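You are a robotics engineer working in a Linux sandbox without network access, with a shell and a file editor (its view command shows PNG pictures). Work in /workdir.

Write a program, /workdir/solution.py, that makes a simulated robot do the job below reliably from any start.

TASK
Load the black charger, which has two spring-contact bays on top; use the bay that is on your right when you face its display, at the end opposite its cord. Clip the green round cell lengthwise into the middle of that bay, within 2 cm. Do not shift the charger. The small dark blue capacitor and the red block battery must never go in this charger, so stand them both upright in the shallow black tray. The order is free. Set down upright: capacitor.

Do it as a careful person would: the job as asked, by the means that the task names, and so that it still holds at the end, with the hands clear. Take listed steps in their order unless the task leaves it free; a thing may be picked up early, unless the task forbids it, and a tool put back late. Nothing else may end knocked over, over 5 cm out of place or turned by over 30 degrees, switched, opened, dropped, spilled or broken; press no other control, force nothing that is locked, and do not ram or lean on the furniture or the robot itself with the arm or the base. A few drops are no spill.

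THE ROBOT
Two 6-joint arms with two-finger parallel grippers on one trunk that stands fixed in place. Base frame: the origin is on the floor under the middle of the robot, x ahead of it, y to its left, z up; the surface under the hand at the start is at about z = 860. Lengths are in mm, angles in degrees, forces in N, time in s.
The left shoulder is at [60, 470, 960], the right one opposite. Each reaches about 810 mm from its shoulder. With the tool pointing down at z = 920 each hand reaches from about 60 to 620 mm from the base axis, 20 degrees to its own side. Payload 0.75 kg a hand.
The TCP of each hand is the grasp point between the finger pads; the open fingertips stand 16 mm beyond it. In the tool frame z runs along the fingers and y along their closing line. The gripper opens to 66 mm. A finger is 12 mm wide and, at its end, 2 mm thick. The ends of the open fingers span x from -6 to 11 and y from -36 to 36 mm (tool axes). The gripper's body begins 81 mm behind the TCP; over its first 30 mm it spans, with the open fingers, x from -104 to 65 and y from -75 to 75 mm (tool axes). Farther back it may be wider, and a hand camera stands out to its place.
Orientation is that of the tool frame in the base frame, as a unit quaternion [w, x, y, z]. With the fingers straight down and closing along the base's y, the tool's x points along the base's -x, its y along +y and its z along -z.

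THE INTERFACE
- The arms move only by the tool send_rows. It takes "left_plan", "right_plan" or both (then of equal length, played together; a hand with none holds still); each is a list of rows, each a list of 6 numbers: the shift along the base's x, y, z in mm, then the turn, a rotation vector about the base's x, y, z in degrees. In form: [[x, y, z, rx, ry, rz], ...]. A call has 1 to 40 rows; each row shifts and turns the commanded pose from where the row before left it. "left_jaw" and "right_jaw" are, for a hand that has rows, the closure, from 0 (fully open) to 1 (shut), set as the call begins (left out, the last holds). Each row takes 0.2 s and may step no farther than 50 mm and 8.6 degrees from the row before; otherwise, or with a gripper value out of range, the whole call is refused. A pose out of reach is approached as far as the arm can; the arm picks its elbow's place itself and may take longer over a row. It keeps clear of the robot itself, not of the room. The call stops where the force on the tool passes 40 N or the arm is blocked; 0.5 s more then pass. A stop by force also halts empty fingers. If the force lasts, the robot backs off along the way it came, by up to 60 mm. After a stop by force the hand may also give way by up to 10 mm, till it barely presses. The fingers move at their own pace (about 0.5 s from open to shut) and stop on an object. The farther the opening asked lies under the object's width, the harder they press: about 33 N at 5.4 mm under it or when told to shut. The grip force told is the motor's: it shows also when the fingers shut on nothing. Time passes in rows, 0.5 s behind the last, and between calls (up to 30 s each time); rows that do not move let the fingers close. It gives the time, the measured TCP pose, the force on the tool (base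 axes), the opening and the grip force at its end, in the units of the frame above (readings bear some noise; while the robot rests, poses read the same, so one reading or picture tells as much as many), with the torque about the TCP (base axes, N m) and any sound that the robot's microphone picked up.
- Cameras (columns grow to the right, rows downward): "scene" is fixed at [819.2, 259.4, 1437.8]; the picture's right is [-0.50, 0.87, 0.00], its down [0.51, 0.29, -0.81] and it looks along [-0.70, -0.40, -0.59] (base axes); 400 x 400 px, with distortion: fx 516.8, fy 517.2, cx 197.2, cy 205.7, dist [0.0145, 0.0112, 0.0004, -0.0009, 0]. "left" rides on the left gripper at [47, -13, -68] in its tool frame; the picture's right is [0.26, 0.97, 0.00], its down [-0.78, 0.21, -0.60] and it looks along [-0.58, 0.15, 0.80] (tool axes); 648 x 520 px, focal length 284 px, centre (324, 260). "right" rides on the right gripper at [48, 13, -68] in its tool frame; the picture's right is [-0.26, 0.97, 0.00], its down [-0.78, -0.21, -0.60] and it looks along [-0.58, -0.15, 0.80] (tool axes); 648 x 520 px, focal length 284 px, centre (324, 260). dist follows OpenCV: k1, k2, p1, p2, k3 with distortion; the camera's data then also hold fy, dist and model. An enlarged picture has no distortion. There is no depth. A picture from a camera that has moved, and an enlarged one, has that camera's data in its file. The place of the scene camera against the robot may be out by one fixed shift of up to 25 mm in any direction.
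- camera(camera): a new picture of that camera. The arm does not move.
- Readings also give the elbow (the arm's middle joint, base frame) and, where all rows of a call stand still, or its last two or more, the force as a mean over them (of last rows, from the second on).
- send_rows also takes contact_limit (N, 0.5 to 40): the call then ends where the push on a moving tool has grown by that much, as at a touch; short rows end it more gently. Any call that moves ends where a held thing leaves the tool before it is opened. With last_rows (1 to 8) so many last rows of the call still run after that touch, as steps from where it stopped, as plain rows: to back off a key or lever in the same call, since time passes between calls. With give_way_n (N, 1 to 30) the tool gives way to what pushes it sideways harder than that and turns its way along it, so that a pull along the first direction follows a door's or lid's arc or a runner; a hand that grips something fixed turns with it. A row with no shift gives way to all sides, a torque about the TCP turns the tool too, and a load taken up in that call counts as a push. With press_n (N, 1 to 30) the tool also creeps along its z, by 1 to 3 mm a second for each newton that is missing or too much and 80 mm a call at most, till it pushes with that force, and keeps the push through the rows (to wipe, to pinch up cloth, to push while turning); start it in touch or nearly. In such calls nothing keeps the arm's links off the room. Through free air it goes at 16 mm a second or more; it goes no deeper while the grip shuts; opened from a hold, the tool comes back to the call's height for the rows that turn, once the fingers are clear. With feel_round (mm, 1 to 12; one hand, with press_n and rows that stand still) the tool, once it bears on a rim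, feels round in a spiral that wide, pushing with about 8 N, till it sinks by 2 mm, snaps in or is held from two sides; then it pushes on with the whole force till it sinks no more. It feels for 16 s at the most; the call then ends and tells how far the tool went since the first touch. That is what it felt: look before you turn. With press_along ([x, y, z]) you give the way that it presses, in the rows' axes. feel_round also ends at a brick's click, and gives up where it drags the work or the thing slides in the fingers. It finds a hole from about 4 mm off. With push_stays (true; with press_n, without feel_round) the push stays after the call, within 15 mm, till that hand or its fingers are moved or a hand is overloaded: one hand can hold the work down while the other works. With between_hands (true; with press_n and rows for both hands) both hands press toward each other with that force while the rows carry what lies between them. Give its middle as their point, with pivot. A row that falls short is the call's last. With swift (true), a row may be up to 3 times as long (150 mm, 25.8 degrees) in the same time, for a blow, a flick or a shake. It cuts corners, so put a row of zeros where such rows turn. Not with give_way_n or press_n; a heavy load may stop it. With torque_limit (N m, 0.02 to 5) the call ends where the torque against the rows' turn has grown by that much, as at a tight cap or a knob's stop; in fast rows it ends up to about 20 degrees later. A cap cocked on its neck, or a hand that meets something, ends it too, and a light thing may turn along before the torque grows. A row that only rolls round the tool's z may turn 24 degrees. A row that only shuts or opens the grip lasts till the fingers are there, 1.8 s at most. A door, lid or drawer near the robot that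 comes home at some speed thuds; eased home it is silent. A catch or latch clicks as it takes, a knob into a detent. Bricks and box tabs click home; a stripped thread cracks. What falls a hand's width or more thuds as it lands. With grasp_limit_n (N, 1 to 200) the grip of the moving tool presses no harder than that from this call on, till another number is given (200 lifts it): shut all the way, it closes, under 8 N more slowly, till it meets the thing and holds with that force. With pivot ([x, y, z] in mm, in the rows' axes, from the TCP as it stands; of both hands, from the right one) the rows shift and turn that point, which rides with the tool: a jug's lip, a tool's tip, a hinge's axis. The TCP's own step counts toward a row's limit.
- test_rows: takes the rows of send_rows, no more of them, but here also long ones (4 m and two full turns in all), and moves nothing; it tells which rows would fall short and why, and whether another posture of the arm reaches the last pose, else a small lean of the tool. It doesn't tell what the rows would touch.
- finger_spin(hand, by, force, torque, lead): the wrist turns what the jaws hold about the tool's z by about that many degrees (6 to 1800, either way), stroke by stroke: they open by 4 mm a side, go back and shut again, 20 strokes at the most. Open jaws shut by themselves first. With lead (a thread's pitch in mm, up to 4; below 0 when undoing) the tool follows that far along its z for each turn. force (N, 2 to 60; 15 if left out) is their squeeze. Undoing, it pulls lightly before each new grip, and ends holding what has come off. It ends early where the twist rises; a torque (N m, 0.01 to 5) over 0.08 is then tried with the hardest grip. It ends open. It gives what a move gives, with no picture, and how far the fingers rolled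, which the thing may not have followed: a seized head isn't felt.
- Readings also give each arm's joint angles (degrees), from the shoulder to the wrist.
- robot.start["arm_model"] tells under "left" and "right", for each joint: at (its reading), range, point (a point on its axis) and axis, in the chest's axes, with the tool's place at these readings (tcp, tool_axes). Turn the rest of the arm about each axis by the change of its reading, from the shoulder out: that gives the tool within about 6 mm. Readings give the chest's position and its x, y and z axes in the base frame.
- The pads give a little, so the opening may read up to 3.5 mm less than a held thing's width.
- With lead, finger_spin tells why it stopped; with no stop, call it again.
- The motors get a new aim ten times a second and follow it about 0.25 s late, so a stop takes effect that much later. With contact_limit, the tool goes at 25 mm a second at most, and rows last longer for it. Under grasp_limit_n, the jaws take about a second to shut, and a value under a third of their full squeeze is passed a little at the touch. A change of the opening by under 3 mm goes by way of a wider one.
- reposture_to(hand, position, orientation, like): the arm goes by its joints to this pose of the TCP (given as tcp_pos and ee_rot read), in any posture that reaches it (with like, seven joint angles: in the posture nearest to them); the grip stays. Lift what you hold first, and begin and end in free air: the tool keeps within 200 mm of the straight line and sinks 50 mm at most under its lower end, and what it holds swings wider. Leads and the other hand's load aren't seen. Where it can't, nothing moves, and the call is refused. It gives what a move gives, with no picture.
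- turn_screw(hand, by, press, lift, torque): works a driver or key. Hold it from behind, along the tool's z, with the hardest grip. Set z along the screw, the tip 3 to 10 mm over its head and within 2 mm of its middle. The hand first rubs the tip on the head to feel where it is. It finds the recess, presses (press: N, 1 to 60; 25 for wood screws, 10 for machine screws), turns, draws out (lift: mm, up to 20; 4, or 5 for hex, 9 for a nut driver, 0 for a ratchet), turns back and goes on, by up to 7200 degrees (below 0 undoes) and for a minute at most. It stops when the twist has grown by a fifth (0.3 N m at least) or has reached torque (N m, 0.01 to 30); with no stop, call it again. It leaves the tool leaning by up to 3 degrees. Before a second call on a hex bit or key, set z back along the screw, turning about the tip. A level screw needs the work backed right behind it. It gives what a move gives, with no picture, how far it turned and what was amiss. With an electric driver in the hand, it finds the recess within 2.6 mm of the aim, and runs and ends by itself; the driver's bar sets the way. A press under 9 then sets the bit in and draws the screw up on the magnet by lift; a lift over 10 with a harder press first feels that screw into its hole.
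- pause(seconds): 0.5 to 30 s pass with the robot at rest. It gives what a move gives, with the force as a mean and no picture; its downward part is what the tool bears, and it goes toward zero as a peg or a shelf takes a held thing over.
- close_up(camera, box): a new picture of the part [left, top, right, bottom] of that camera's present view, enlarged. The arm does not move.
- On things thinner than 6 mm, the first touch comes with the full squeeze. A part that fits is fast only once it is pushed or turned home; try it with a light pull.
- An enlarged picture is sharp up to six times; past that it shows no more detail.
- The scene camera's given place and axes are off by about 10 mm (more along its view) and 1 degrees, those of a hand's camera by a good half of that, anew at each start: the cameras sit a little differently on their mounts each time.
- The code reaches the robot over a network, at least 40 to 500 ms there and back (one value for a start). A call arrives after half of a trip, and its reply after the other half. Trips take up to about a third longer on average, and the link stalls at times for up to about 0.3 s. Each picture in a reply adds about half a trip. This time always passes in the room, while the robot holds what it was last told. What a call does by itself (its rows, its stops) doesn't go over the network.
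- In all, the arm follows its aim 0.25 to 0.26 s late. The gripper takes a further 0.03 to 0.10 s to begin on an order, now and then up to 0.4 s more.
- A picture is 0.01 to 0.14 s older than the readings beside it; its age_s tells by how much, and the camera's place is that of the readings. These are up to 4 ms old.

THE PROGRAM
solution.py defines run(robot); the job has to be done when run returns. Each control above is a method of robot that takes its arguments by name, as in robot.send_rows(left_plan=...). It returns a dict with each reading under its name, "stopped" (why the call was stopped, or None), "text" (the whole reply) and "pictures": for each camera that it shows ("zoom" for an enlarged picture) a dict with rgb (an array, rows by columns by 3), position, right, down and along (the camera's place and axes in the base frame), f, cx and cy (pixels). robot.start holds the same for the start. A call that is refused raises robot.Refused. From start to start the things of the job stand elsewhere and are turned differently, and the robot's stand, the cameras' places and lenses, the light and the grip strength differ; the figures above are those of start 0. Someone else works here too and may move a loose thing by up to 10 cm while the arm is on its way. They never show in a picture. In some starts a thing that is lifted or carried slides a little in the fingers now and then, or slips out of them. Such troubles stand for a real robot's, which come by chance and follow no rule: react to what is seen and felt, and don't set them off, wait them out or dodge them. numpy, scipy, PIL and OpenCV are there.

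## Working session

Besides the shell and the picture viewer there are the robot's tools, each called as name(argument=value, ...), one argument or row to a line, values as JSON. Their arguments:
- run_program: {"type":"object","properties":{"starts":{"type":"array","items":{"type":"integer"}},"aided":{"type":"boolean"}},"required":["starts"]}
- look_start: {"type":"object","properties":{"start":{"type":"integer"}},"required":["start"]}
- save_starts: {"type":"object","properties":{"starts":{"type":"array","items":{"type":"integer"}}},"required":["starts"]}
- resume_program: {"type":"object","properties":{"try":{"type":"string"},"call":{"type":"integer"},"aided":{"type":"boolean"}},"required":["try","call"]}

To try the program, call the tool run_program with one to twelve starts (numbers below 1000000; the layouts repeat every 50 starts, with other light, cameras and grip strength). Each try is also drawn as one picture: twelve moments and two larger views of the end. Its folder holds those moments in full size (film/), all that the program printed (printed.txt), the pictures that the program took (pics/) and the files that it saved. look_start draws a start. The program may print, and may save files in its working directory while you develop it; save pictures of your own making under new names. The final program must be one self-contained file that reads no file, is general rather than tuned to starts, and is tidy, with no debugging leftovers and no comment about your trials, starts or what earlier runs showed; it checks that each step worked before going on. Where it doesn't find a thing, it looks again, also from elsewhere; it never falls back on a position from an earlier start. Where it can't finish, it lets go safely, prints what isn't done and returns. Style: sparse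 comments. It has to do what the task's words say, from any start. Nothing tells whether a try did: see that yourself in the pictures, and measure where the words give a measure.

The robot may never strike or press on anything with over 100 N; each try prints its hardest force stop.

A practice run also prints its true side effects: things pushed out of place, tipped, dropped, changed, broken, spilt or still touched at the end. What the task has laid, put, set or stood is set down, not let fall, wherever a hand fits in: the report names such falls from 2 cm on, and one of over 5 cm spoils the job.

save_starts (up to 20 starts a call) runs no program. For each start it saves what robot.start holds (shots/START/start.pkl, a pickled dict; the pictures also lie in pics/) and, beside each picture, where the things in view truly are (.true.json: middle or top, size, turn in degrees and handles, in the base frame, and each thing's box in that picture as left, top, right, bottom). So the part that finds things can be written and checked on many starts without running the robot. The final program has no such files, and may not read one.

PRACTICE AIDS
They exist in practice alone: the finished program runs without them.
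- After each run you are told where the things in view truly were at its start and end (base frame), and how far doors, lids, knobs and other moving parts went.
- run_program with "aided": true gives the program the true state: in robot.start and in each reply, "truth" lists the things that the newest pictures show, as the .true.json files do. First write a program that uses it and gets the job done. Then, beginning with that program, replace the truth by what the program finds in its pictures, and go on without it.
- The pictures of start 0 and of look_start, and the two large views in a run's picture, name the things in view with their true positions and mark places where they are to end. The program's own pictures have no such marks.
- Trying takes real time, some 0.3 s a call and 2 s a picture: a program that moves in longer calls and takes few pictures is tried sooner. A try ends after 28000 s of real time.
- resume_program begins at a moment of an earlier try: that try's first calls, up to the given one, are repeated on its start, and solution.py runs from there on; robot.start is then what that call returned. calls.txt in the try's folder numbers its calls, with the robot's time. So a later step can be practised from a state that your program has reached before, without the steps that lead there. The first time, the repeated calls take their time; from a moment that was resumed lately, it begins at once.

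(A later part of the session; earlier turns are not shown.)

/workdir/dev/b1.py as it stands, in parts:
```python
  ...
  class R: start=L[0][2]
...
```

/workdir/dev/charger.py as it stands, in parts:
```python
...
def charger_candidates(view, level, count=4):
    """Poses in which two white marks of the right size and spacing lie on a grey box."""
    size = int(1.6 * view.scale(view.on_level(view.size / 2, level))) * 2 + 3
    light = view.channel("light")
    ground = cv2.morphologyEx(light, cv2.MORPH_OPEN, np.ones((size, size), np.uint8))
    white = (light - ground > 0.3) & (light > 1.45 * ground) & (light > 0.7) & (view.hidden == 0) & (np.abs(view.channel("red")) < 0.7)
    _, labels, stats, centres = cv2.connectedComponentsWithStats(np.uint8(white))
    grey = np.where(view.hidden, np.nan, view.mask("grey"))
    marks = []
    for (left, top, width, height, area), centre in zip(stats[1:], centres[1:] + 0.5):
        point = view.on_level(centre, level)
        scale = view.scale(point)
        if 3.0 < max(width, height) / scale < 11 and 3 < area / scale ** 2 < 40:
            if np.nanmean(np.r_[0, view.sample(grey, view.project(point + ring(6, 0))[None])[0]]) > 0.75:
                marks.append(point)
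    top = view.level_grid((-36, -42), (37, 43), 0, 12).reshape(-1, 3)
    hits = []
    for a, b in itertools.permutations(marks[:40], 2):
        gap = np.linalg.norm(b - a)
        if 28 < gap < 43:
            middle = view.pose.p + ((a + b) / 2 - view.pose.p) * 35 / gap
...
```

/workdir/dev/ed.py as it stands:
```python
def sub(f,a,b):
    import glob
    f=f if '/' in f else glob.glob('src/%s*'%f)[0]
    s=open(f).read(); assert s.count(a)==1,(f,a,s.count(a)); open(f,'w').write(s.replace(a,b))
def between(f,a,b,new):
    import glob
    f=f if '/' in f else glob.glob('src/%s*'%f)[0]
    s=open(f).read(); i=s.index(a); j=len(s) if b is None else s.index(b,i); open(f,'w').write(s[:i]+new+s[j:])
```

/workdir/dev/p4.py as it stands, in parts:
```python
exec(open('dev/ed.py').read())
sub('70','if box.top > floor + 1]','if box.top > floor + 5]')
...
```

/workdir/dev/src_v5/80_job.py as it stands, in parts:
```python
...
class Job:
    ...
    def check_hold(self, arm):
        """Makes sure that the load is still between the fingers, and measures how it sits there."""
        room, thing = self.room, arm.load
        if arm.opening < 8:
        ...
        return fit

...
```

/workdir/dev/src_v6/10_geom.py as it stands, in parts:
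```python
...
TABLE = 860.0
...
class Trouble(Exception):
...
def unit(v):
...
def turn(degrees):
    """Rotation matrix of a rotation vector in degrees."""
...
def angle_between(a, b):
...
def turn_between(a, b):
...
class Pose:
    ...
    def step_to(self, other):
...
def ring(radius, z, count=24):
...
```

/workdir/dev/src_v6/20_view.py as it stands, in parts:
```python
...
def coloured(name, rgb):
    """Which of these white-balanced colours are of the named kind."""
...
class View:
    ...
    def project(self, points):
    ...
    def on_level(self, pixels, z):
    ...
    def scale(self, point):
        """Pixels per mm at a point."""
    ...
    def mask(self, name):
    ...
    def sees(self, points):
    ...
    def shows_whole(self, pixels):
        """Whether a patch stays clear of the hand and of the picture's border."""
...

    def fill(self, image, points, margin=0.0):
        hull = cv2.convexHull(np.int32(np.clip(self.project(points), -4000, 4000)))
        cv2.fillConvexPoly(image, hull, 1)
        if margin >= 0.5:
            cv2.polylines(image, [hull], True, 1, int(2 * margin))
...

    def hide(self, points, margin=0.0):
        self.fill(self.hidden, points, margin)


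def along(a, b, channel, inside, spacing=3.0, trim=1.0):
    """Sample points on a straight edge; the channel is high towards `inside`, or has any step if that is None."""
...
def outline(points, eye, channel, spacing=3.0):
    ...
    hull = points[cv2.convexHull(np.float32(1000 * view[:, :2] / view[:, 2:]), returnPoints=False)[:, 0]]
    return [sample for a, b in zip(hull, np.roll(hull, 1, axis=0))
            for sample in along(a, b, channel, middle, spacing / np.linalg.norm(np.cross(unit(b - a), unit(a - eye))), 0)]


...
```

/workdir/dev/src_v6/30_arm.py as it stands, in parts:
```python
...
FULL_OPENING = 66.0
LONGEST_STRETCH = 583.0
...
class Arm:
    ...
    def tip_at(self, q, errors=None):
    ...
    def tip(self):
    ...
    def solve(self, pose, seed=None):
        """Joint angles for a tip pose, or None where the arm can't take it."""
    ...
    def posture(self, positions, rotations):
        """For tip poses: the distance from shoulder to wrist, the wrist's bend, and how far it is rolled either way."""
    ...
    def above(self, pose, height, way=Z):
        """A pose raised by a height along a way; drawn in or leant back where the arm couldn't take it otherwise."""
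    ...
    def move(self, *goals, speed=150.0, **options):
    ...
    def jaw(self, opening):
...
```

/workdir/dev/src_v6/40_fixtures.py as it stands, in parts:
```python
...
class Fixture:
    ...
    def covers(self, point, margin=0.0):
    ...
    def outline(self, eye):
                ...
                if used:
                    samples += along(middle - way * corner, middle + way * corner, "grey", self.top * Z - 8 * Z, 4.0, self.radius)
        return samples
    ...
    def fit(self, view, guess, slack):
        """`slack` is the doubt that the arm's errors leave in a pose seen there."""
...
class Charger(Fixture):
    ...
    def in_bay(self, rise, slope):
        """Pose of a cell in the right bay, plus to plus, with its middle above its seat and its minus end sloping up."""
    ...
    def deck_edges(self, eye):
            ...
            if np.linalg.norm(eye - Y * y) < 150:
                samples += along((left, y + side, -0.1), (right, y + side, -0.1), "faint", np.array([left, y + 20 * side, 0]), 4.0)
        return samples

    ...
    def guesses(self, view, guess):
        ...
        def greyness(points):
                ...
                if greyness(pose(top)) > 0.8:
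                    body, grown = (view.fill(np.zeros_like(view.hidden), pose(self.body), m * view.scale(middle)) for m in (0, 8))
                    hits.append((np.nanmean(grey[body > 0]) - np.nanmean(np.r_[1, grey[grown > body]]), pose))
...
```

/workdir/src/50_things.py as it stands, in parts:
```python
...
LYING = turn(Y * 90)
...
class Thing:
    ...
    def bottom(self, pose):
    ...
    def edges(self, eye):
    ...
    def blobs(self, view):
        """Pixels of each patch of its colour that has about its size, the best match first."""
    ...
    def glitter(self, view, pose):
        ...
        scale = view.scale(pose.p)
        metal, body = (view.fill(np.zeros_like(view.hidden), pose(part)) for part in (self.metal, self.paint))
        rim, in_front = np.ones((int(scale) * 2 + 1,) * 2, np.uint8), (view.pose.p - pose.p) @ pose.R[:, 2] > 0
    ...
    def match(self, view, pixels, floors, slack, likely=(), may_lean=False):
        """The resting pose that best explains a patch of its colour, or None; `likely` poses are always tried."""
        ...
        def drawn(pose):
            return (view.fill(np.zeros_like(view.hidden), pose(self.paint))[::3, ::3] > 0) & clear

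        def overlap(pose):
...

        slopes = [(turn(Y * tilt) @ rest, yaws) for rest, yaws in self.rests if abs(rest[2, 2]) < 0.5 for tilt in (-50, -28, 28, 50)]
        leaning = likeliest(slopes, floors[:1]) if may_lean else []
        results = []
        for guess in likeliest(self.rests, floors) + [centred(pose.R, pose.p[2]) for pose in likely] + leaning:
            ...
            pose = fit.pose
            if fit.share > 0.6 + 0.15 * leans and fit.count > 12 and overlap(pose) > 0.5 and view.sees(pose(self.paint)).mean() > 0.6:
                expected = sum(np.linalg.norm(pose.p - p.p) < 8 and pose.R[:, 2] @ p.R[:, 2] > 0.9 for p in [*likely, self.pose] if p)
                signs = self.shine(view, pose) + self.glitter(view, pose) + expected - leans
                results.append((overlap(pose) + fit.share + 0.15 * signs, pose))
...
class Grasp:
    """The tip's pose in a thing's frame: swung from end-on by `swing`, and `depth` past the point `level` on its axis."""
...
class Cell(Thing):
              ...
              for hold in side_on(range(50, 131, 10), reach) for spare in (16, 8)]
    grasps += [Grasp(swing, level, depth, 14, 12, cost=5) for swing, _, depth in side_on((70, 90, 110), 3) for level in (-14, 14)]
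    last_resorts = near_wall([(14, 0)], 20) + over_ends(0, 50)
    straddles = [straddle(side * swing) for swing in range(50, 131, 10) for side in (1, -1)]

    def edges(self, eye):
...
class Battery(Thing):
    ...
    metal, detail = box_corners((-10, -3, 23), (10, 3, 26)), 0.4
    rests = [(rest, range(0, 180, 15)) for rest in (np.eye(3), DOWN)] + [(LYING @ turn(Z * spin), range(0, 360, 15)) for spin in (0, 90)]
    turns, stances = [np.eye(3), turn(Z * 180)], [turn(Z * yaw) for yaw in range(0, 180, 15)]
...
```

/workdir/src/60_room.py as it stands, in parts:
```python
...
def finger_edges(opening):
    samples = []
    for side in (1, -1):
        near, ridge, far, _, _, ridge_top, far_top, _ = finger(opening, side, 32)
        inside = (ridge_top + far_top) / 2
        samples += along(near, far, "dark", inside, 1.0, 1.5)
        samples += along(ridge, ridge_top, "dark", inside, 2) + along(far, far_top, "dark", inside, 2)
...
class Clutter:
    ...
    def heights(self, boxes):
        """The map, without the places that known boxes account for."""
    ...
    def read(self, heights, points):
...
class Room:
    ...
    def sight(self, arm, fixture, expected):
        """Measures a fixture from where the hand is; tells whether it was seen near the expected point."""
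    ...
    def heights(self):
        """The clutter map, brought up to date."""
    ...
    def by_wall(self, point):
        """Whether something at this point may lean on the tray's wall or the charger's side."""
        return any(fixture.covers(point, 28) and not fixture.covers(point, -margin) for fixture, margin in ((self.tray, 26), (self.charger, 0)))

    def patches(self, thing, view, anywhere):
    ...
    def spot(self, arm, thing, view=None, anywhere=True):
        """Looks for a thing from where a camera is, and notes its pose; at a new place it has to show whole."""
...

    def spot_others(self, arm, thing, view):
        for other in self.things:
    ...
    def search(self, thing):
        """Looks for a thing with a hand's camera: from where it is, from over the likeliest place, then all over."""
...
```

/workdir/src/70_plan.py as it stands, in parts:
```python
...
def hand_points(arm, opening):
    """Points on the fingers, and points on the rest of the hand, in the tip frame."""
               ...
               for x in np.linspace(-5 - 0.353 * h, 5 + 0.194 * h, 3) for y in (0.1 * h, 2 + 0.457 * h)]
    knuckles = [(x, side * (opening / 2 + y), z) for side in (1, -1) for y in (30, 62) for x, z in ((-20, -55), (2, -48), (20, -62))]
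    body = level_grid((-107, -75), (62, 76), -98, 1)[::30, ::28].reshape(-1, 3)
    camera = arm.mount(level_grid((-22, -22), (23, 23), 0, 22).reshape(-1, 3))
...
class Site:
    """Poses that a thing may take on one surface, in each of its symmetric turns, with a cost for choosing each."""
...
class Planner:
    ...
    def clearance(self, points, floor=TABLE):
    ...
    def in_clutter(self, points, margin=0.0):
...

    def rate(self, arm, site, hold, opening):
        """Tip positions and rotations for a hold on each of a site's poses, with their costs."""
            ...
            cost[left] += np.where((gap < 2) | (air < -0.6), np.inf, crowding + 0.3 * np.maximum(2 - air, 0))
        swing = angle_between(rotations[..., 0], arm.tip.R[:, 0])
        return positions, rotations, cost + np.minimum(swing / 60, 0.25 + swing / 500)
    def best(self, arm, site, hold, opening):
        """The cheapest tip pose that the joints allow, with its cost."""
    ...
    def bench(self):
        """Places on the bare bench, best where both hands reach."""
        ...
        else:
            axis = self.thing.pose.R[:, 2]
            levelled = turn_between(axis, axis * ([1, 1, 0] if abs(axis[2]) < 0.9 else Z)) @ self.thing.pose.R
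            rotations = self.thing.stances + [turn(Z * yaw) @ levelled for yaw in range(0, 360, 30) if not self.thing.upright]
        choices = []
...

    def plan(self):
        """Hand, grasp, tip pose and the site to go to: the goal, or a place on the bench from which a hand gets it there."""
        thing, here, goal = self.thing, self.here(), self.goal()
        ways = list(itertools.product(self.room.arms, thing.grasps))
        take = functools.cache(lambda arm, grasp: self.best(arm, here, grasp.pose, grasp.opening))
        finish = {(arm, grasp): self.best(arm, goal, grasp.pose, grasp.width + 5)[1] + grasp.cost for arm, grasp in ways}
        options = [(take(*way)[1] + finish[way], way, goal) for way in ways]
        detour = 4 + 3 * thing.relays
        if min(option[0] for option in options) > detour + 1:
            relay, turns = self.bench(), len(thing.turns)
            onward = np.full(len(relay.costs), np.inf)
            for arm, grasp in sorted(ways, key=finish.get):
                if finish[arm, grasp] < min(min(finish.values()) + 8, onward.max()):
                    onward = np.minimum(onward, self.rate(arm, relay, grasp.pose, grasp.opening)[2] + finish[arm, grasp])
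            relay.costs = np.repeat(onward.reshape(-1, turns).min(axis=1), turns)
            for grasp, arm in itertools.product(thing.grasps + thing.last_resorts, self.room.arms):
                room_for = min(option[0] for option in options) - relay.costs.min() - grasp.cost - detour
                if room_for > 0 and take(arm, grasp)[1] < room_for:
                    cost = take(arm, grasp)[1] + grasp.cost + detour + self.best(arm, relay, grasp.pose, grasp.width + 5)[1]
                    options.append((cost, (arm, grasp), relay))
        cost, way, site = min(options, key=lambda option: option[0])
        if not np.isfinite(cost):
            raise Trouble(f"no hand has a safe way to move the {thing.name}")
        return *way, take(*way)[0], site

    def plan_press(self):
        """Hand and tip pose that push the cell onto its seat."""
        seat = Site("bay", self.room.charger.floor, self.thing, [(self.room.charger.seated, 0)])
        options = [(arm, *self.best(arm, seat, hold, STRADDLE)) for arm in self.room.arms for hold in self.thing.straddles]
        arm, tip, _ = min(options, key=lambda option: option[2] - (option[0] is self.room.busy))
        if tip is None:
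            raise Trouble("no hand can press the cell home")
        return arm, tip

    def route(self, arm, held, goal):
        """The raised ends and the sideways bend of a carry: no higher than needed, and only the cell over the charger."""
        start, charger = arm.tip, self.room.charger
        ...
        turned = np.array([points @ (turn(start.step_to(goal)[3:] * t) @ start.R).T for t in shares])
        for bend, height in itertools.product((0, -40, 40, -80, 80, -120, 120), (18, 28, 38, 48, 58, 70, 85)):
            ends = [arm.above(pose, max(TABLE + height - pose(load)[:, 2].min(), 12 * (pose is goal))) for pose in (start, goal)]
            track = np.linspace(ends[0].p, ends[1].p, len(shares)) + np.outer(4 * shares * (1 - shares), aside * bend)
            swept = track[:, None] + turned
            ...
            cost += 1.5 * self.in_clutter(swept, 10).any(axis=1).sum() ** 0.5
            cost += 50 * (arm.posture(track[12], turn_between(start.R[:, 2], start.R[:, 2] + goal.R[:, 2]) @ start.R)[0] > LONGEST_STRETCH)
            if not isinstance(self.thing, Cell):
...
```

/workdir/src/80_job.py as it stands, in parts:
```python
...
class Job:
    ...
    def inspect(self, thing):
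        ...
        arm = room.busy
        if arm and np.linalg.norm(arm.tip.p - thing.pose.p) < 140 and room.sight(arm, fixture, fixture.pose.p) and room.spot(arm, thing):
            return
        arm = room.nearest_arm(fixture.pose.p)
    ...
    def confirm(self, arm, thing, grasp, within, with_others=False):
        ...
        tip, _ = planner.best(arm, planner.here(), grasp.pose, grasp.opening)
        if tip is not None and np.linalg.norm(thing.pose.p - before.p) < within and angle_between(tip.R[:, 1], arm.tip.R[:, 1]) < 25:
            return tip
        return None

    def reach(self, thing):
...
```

```bash
cd /workdir && awk 'length>120 && length<=128 {print substr(FILENAME,5,2)":"FNR": "$0}' src/*.py; which black ruff yapf autopep8
```

```text
20:119:             for sample in along(a, b, channel, middle, spacing / np.linalg.norm(np.cross(unit(b - a), unit(a - eye))), 0)]
30:141:             pose = Pose(start.p + t * (goal.p - start.p + 4 * (1 - t) * bend), turn(t * lean) @ start.R @ turn(Z * t * roll))
40:91:         """Pose of a cell in the right bay, plus to plus, with its middle above its seat and its minus end sloping up."""
40:141:             if 3 < max(width, height) / scale < 11 and 3 < area / scale ** 2 < 40 and greyness(point + ring(6, 0)) > 0.75:
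50:35:         count, labels, stats, centres = cv2.connectedComponentsWithStats(cv2.dilate(mask, np.ones((gap, gap), np.uint8)))
50:52:         return 2 * np.mean(coloured("pale", colours) if isinstance(self, Cell) else ~coloured(self.colour, colours)) - 0.9
50:103:     """The tip's pose in a thing's frame: swung from end-on by `swing`, and `depth` past the point `level` on its axis."""
50:118:     """Narrow, shallow grasps at the middle and the ends of a lying thing; `sides` are its widths, each with its spin."""
50:154:         seam = [sample for a, b in zip(band, np.roll(band, 1, axis=0)) if unit((a + b) * [1, 1, 0]) @ unit(eye - a) > 0.3
60:28:         bare = cv2.morphologyEx(np.uint8(view.mask("bench")), cv2.MORPH_CLOSE, np.ones((3, 3), np.uint8)) * (view.hidden == 0)
60:40:         cells = np.clip(np.int32((points[..., :2] - self.corner) / self.step + 0.5), 0, np.array(heights.shape[::-1]) - 1)
60:104:         arm.move(*[pose for pose in goals if arm.solve(pose) is not None], goal, **({} if arm.load else arm.jaw(FULL_OPENING)))
60:145:         slopes = np.array([Pose(point).step_to(arm.tip_at(arm.q, arm.errors + d) @ seen) for d in 0.1 * np.eye(12)]).T / 0.1
60:183:         spots = [fixture.pose] * fixture.known + [p for p in fixture.search(view) if np.linalg.norm(p.p - expected) < 140]
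60:254:             blobs = sorted(thing.blobs(close), key=lambda blob: np.linalg.norm(blob - close.project(point), axis=1).mean())
60:260:                     likely = [self.charger.in_bay(*rest) for rest in ((0, 0), (5.5, 14), (3.5, -7)) if isinstance(thing, Cell)]
70:45:         cost = site.costs + (np.maximum(stretch - 545, 0) / 22) ** 2 + (np.maximum(bend - 100, 0) / 10) ** 2 + (lean / 25) ** 2
70:48:             cost += 2 * np.maximum(sum(np.sum(rotations * tried, axis=(1, 2)) > 2.8 for tried in self.thing.approaches) - 2, 0)
70:57:             crowding = (np.maximum(12 - gap, 0) / 5) ** 2 + 0.12 * self.in_clutter(np.hstack([fingers, rest])).sum(axis=1)
70:75:         return Site("here", min(max(floors + [TABLE]), self.thing.bottom(pose) + 6 * bool(floors)), self.thing, [(pose, 0)])
70:91:         return Site("tray", tray.floor, self.thing, sorted(choices, key=lambda choice: choice[1])[:4 * len(self.thing.stances)])
70:106:             rotations = self.thing.stances + [turn(Z * yaw) @ levelled for yaw in range(0, 360, 30) if not self.thing.upright]
70:115:         """Hand, grasp, tip pose and the site to go to: the goal, or a place on the bench from which a hand gets it there."""
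70:119:         finish = {(arm, grasp): self.best(arm, goal, grasp.pose, grasp.width + 5)[1] + grasp.cost for arm, grasp in ways}
70:127:                     onward = np.minimum(onward, self.rate(arm, relay, grasp.pose, grasp.opening)[2] + finish[arm, grasp])
70:132:                     cost = take(arm, grasp)[1] + grasp.cost + detour + self.best(arm, relay, grasp.pose, grasp.width + 5)[1]
70:142:         options = [(arm, *self.best(arm, seat, hold, STRADDLE)) for arm in self.room.arms for hold in self.thing.straddles]
70:149:         """The raised ends and the sideways bend of a carry: no higher than needed, and only the cell over the charger."""
80:99:         """Makes sure that the load is still between the fingers, and measures how it sits there, or how far it has slid."""which: no black in (/usr/local/sbin:/usr/local/bin:/usr/sbin:/usr/bin:/sbin:/bin)
which: no ruff in (/usr/local/sbin:/usr/local/bin:/usr/sbin:/usr/bin:/sbin:/bin)
which: no yapf in (/usr/local/sbin:/usr/local/bin:/usr/sbin:/usr/bin:/sbin:/bin)
which: no autopep8 in (/usr/local/sbin:/usr/local/bin:/usr/sbin:/usr/bin:/sbin:/bin)
```

```bash
cd /workdir && cp -r src dev/src_v7 && cat > /tmp/p.py <<'EOF'
exec(open('dev/ed.py').read())
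sub('20','''    return [sample for a, b in zip(hull, np.roll(hull, 1, axis=0))
            for sample in along(a, b, channel, middle, spacing / np.linalg.norm(np.cross(unit(b - a), unit(a - eye))), 0)]
''','''    samples = []
    for a, b in zip(hull, np.roll(hull, 1, axis=0)):
        samples += along(a, b, channel, middle, spacing / np.linalg.norm(np.cross(unit(b - a), unit(a - eye))), 0)
    return samples
''')
sub('30','''            pose = Pose(start.p + t * (goal.p - start.p + 4 * (1 - t) * bend), turn(t * lean) @ start.R @ turn(Z * t * roll))
            step = self.solve(pose, path[-1])
''','''            point = start.p + t * (goal.p - start.p + 4 * (1 - t) * bend)
            step = self.solve(Pose(point, turn(t * lean) @ start.R @ turn(Z * t * roll)), path[-1])
''')
sub('40','''        samples = []
        for normal, way in ((X, Y)''','''        samples, inside = [], self.top * Z - 8 * Z
        for normal, way in ((X, Y)''')
sub('40','"grey", self.top * Z - 8 * Z, 4.0, self.radius)','"grey", inside, 4.0, self.radius)')
sub('40','''"""Pose of a cell in the right bay, plus to plus, with its middle above its seat and its minus end sloping up."""''','''"""Pose of a cell in the right bay, plus to plus, raised above its seat and with its minus end sloping up."""''')
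sub('40','''                samples += along((left, y + side, -0.1), (right, y + side, -0.1), "faint", np.array([left, y + 20 * side, 0]), 4.0)
''','''                inside = np.array([left, y + 20 * side, 0])
                samples += along((left, y + side, -0.1), (right, y + side, -0.1), "faint", inside, 4.0)
''')
sub('40','''            if 3 < max(width, height) / scale < 11 and 3 < area / scale ** 2 < 40 and greyness(point + ring(6, 0)) > 0.75:
''','''            right_size = 3 < max(width, height) / scale < 11 and 3 < area / scale ** 2 < 40
            if right_size and greyness(point + ring(6, 0)) > 0.75:
''')
sub('40','''body, grown = (view.fill(np.zeros_like(view.hidden), pose(self.body), m * view.scale(middle)) for m in (0, 8))''','''body, grown = (view.silhouette(pose(self.body), margin * view.scale(middle)) for margin in (0, 8))''')
sub('20','''    def fill(self, image, points, margin=0.0):
        hull = cv2.convexHull(np.int32(np.clip(self.project(points), -4000, 4000)))
        cv2.fillConvexPoly(image, hull, 1)
''','''    def silhouette(self, points, margin=0.0):
        hull = cv2.convexHull(np.int32(np.clip(self.project(points), -4000, 4000)))
        image = cv2.fillConvexPoly(np.zeros_like(self.hidden), hull, 1)
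''')
sub('20','self.fill(self.hidden, points, margin)','self.hidden |= self.silhouette(points, margin)')
sub('50','(view.fill(np.zeros_like(view.hidden), pose(part)) for part','(view.silhouette(pose(part)) for part')
sub('50','view.fill(np.zeros_like(view.hidden), pose(self.paint))[::3, ::3]','view.silhouette(pose(self.paint))[::3, ::3]')
sub('50','count, labels, stats, centres = cv2','_, labels, stats, centres = cv2')
sub('50','''        return 2 * np.mean(coloured("pale", colours) if isinstance(self, Cell) else ~coloured(self.colour, colours)) - 0.9
''','''        bare = coloured("pale", colours) if isinstance(self, Cell) else ~coloured(self.colour, colours)
        return 2 * np.mean(bare) - 0.9
''')
sub('50','''        slopes = [(turn(Y * tilt) @ rest, yaws) for rest, yaws in self.rests if abs(rest[2, 2]) < 0.5 for tilt in (-50, -28, 28, 50)]
''','''        slopes = [(turn(Y * tilt) @ rest, yaws) for rest, yaws in self.rests if abs(rest[2, 2]) < 0.5
                  for tilt in (-50, -28, 28, 50)]
''')
sub('50','''            if fit.share > 0.6 + 0.15 * leans and fit.count > 12 and overlap(pose) > 0.5 and view.sees(pose(self.paint)).mean() > 0.6:
                expected = sum(np.linalg.norm(pose.p - p.p) < 8 and pose.R[:, 2] @ p.R[:, 2] > 0.9 for p in [*likely, self.pose] if p)
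''','''            fits = fit.share > 0.6 + 0.15 * leans and fit.count > 12 and overlap(pose) > 0.5
            if fits and view.sees(pose(self.paint)).mean() > 0.6:
                expected = sum(np.linalg.norm(pose.p - other.p) < 8 and pose.R[:, 2] @ other.R[:, 2] > 0.9
                               for other in [*likely, self.pose] if other)
''')
sub('50','''"""The tip's pose in a thing's frame: swung from end-on by `swing`, and `depth` past the point `level` on its axis."""''','''"""The tip's pose in a thing's frame: `swing` from end-on, and `depth` past the point `level` on its axis."""''')
sub('50','''"""Narrow, shallow grasps at the middle and the ends of a lying thing; `sides` are its widths, each with its spin."""''','''"""Narrow, shallow grasps along a lying thing; `sides` are its widths, each with its spin."""''')
sub('50','''    grasps += [Grasp(swing, level, depth, 14, 12, cost=5) for swing, _, depth in side_on((70, 90, 110), 3) for level in (-14, 14)]
''','''    grasps += [Grasp(swing, level, depth, 14, 12, cost=5)
               for swing, _, depth in side_on((70, 90, 110), 3) for level in (-14, 14)]
''')
sub('50','''        seam = [sample for a, b in zip(band, np.roll(band, 1, axis=0)) if unit((a + b) * [1, 1, 0]) @ unit(eye - a) > 0.3
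                for sample in along(a, b, "green", (a + b) / 2 - Z, 1.0, 0)]
        return [sample for sample in super().edges(eye) if sample[0][2] < 14] + seam
''','''        samples = [sample for sample in super().edges(eye) if sample[0][2] < 14]
        for a, b in zip(band, np.roll(band, 1, axis=0)):
            if unit((a + b) * [1, 1, 0]) @ unit(eye - a) > 0.3:
                samples += along(a, b, "green", (a + b) / 2 - Z, 1.0, 0)
        return samples
''')
sub('50','''DOWN)] + [(LYING @ turn(Z * spin), range(0, 360, 15)) for spin in (0, 90)]''','''DOWN)]
    rests += [(LYING @ turn(Z * spin), range(0, 360, 15)) for spin in (0, 90)]''')
sub('60','''        bare = cv2.morphologyEx(np.uint8(view.mask("bench")), cv2.MORPH_CLOSE, np.ones((3, 3), np.uint8)) * (view.hidden == 0)
        bare = cv2.erode(bare, cv2''','''        bare = cv2.morphologyEx(np.uint8(view.mask("bench")), cv2.MORPH_CLOSE, np.ones((3, 3), np.uint8))
        bare = cv2.erode(bare * (view.hidden == 0), cv2''')
sub('60','''        cells = np.clip(np.int32((points[..., :2] - self.corner) / self.step + 0.5), 0, np.array(heights.shape[::-1]) - 1)
''','''        cells = np.int32((points[..., :2] - self.corner) / self.step + 0.5)
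        cells = np.clip(cells, 0, np.array(heights.shape[::-1]) - 1)
''')
sub('60','''        arm.move(*[pose for pose in goals if arm.solve(pose) is not None], goal, **({} if arm.load else arm.jaw(FULL_OPENING)))
''','''        goals = [pose for pose in goals if arm.solve(pose) is not None]
        arm.move(*goals, goal, **({} if arm.load else arm.jaw(FULL_OPENING)))
''')
sub('60','''        slopes = np.array([Pose(point).step_to(arm.tip_at(arm.q, arm.errors + d) @ seen) for d in 0.1 * np.eye(12)]).T / 0.1
''','''        steps = [Pose(point).step_to(arm.tip_at(arm.q, arm.errors + d) @ seen) for d in 0.1 * np.eye(12)]
        slopes = np.transpose(steps) / 0.1
''')
sub('60','''        spots = [fixture.pose] * fixture.known + [p for p in fixture.search(view) if np.linalg.norm(p.p - expected) < 140]
''','''        spots = [fixture.pose] * fixture.known
        spots += [pose for pose in fixture.search(view) if np.linalg.norm(pose.p - expected) < 140]
''')
sub('60','''        return any(fixture.covers(point, 28) and not fixture.covers(point, -margin) for fixture, margin in ((self.tray, 26), (self.charger, 0)))
''','''        return any(fixture.covers(point, 28) and not fixture.covers(point, -inside)
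                   for fixture, inside in ((self.tray, 26), (self.charger, 0)))
''')
between('60','''            blobs = sorted(thing.blobs(close)''','    def spot_others','''            blobs, middle = thing.blobs(close), close.project(point)
            if not blobs:
                continue
            blob = min(blobs, key=lambda blob: np.linalg.norm(blob - middle, axis=1).mean())
            floors, slack, likely = self.floors(close, blob.mean(axis=0)), self.slack(arm, point), []
            if self.charger.floor in floors:
                slack = slack + [0, 0, 3, 8, 8, 0]
                if isinstance(thing, Cell):
                    likely = [self.charger.in_bay(*rest) for rest in ((0, 0), (5.5, 14), (3.5, -7))]
            may_lean = self.by_wall(close.on_level(blob.mean(axis=0), TABLE + 22))
            pose = thing.match(close, blob, floors, slack, likely, may_lean)
            if pose and (close.shows_whole(blob) or thing.pose and np.linalg.norm(pose.p - thing.pose.p) < 30):
                thing.pose = pose
                return True
        return False

''')
sub('70','''for side in (1, -1) for y in (30, 62) for x, z in''','''for side in (1, -1) for y in (30, 62)
                for x, z in''')
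between('70','''        cost = site.costs + (np.maximum(stretch''','''        swing = angle_between(rotations''','''        cost = site.costs + (np.maximum(stretch - 545, 0) / 22) ** 2 + (np.maximum(bend - 100, 0) / 10) ** 2
        cost += (lean / 25) ** 2 + (rotations[:, 2, 1] / 0.2) ** 2 * (site.kind == "bay")
        if site.kind == "here":
            repeats = sum(np.sum(rotations * tried, axis=(1, 2)) > 2.8 for tried in self.thing.approaches)
            cost += 2 * np.maximum(repeats - 2, 0)
        reserve = 0 if arm.load else 1
        cost[(stretch < 270) | (stretch > LONGEST_STRETCH - 6 * reserve * (site.kind == "tray"))] = np.inf
        cost[(lean > 58 - 6 * reserve) | (bend < 12) | (bend > 119 - 4 * reserve) | (roll > 156)] = np.inf
        usable = np.isfinite(cost)
        if usable.any():
            parts = [positions[usable, None] + part @ rotations[usable].transpose(0, 2, 1)
                     for part in hand_points(arm, opening)]
            cost[usable] += self.crowding(site, *parts)
''')
sub('70','''    def rate(self''','''    def crowding(self, site, fingers, rest):
        """What it costs that the hand comes close to things; infinite where it would touch."""
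        gap = np.minimum(self.clearance(fingers, site.floor), self.clearance(rest, site.floor) - 4)
        air = np.minimum(fingers[..., 2].min(axis=1), rest[..., 2].min(axis=1) - 5) - site.floor
        cost = (np.maximum(12 - gap, 0) / 5) ** 2 + 0.3 * np.maximum(2 - air, 0)
        cost += 0.12 * self.in_clutter(np.hstack([fingers, rest])).sum(axis=1)
        if site.kind == "here":
            cost += 1.4 * np.any(self.in_clutter(fingers, 6) & (fingers[..., 2] < TABLE + 12), axis=1)
        return np.where((gap < 2) | (air < -0.6), np.inf, cost)

    def rate(self''')
sub('70','''        return Site("here", min(max(floors + [TABLE]), self.thing.bottom(pose) + 6 * bool(floors)), self.thing, [(pose, 0)])
''','''        floor = min(max(floors + [TABLE]), self.thing.bottom(pose) + 6 * bool(floors))
        return Site("here", floor, self.thing, [(pose, 0)])
''')
sub('70','''        return Site("tray", tray.floor, self.thing, sorted(choices, key=lambda choice: choice[1])[:4 * len(self.thing.stances)])
''','''        choices.sort(key=lambda choice: choice[1])
        return Site("tray", tray.floor, self.thing, choices[:4 * len(self.thing.stances)])
''')
sub('70','''        else:
            axis = self.thing.pose.R[:, 2]
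''','''        elif self.thing.upright:
            rotations = self.thing.stances
        else:
            axis = self.thing.pose.R[:, 2]
''')
sub('70','for yaw in range(0, 360, 30) if not self.thing.upright]','for yaw in range(0, 360, 30)]')
between('70','    def plan(self):','    def plan_press','''    def plan(self):
        """Hand, grasp, tip pose and the site to go to: the goal, or a place on the bench for a new grasp."""
        thing, here, goal = self.thing, self.here(), self.goal()

        @functools.cache
        def take(arm, grasp):
            return self.best(arm, here, grasp.pose, grasp.opening)

        def leave(arm, grasp, site):
            return self.best(arm, site, grasp.pose, grasp.width + 5)[1] + grasp.cost

        finish = {way: leave(*way, goal) for way in itertools.product(self.room.arms, thing.grasps)}
        options = [(take(*way)[1] + finish[way], way, goal) for way in finish]
        detour = 4 + 3 * thing.relays
        if min(option[0] for option in options) > detour + 1:
            relay = self.relay(finish)
            for grasp, arm in itertools.product(thing.grasps + thing.last_resorts, self.room.arms):
                margin = min(option[0] for option in options) - relay.costs.min() - grasp.cost - detour
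                if margin > 0 and take(arm, grasp)[1] < margin:
                    options.append((take(arm, grasp)[1] + detour + leave(arm, grasp, relay), (arm, grasp), relay))
        cost, way, site = min(options, key=lambda option: option[0])
        if not np.isfinite(cost):
            raise Trouble(f"no hand has a safe way to move the {thing.name}")
        return *way, take(*way)[0], site

    def relay(self, finish):
        """Places on the bench, each with the cost of going on from there; `finish` is that of each grasp's end."""
        site, turns = self.bench(), len(self.thing.turns)
        onward = np.full(len(site.costs), np.inf)
        for arm, grasp in sorted(finish, key=finish.get):
            if finish[arm, grasp] < min(min(finish.values()) + 8, onward.max()):
                onward = np.minimum(onward, self.rate(arm, site, grasp.pose, grasp.opening)[2] + finish[arm, grasp])
        site.costs = np.repeat(onward.reshape(-1, turns).min(axis=1), turns)
        return site

''')
sub('70','''for arm in self.room.arms for hold in self.thing.straddles]''','''
                   for arm in self.room.arms for hold in self.thing.straddles]''')
sub('70','STRADDLE)) \n','STRADDLE))\n')
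sub('70','''"""The raised ends and the sideways bend of a carry: no higher than needed, and only the cell over the charger."""''','''"""The raised ends and the sideways bend of a carry: low, and with only the cell over the charger."""''')
sub('70','''        for bend, height in itertools.product((0, -40''','''        halfway = turn_between(start.R[:, 2], start.R[:, 2] + goal.R[:, 2]) @ start.R
        for bend, height in itertools.product((0, -40''')
sub('70','''            ends = [arm.above(pose, max(TABLE + height - pose(load)[:, 2].min(), 12 * (pose is goal))) for pose in (start, goal)]
''','''            ends = [arm.above(pose, max(TABLE + height - pose(load)[:, 2].min(), least))
                    for pose, least in ((start, 0), (goal, 12))]
''')
sub('70','arm.posture(track[12], turn_between(start.R[:, 2], start.R[:, 2] + goal.R[:, 2]) @ start.R)[0]','arm.posture(track[12], halfway)[0]')
sub('80','''        if arm and np.linalg.norm(arm.tip.p - thing.pose.p) < 140 and room.sight(arm, fixture, fixture.pose.p) and room.spot(arm, thing):
''','''        near = arm and np.linalg.norm(arm.tip.p - thing.pose.p) < 140
        if near and room.sight(arm, fixture, fixture.pose.p) and room.spot(arm, thing):
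''')
sub('80','''        if tip is not None and np.linalg.norm(thing.pose.p - before.p) < within and angle_between(tip.R[:, 1], arm.tip.R[:, 1]) < 25:
            return tip
        return None
''','''        stayed = np.linalg.norm(thing.pose.p - before.p) < within
        return tip if tip and stayed and angle_between(tip.R[:, 1], arm.tip.R[:, 1]) < 25 else None
''')
sub('80','''"""Makes sure that the load is still between the fingers, and measures how it sits there, or how far it has slid."""''','''"""Makes sure that the load is still between the fingers, and measures how it sits there."""''')
EOF
python3 /tmp/p.py; awk 'length>120 {print substr(FILENAME,5,2)":"FNR": "length": "$0}' src/*.py; grep -n "\.fill(" src/*.py dev/*.py; grep -n " $" src/*.py
(timeout 570 python3 dev/b6.py $(seq 0 19) > /tmp/n1.txt 2>&1 & timeout 570 python3 dev/b6.py $(seq 20 39) > /tmp/n2.txt 2>&1; wait); cat /tmp/n1.txt /tmp/n2.txt > /tmp/new.txt;  diff <(sed 's/ [0-9.]*s$//' /tmp/old.txt) <(sed 's/ [0-9.]*s$//' /tmp/new.txt) && echo same
```

```text
dev/charger.py:48:                body = view.fill(np.zeros_like(view.hidden), pose(charger_body()))
dev/charger.py:49:                rim = view.fill(np.zeros_like(view.hidden), pose(charger_body()), 8 * view.scale(middle)) > body
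dev/f3.py:7:    region=view.fill(blank.copy(),pose(METAL[T.name]))>0
dev/f3.py:8:    body=view.fill(blank.copy(),pose(T.paint)); k=np.ones((int(scale)*2+1,)*2,np.uint8)
dev/f7.py:11:        metal, body = (view.fill(np.zeros_like(view.hidden), pose(part)) for part in (self.metal, self.paint))
same
```

```bash
cd /workdir && python3 dev/mk.py dev/none.py
```

```text
(no output)
```

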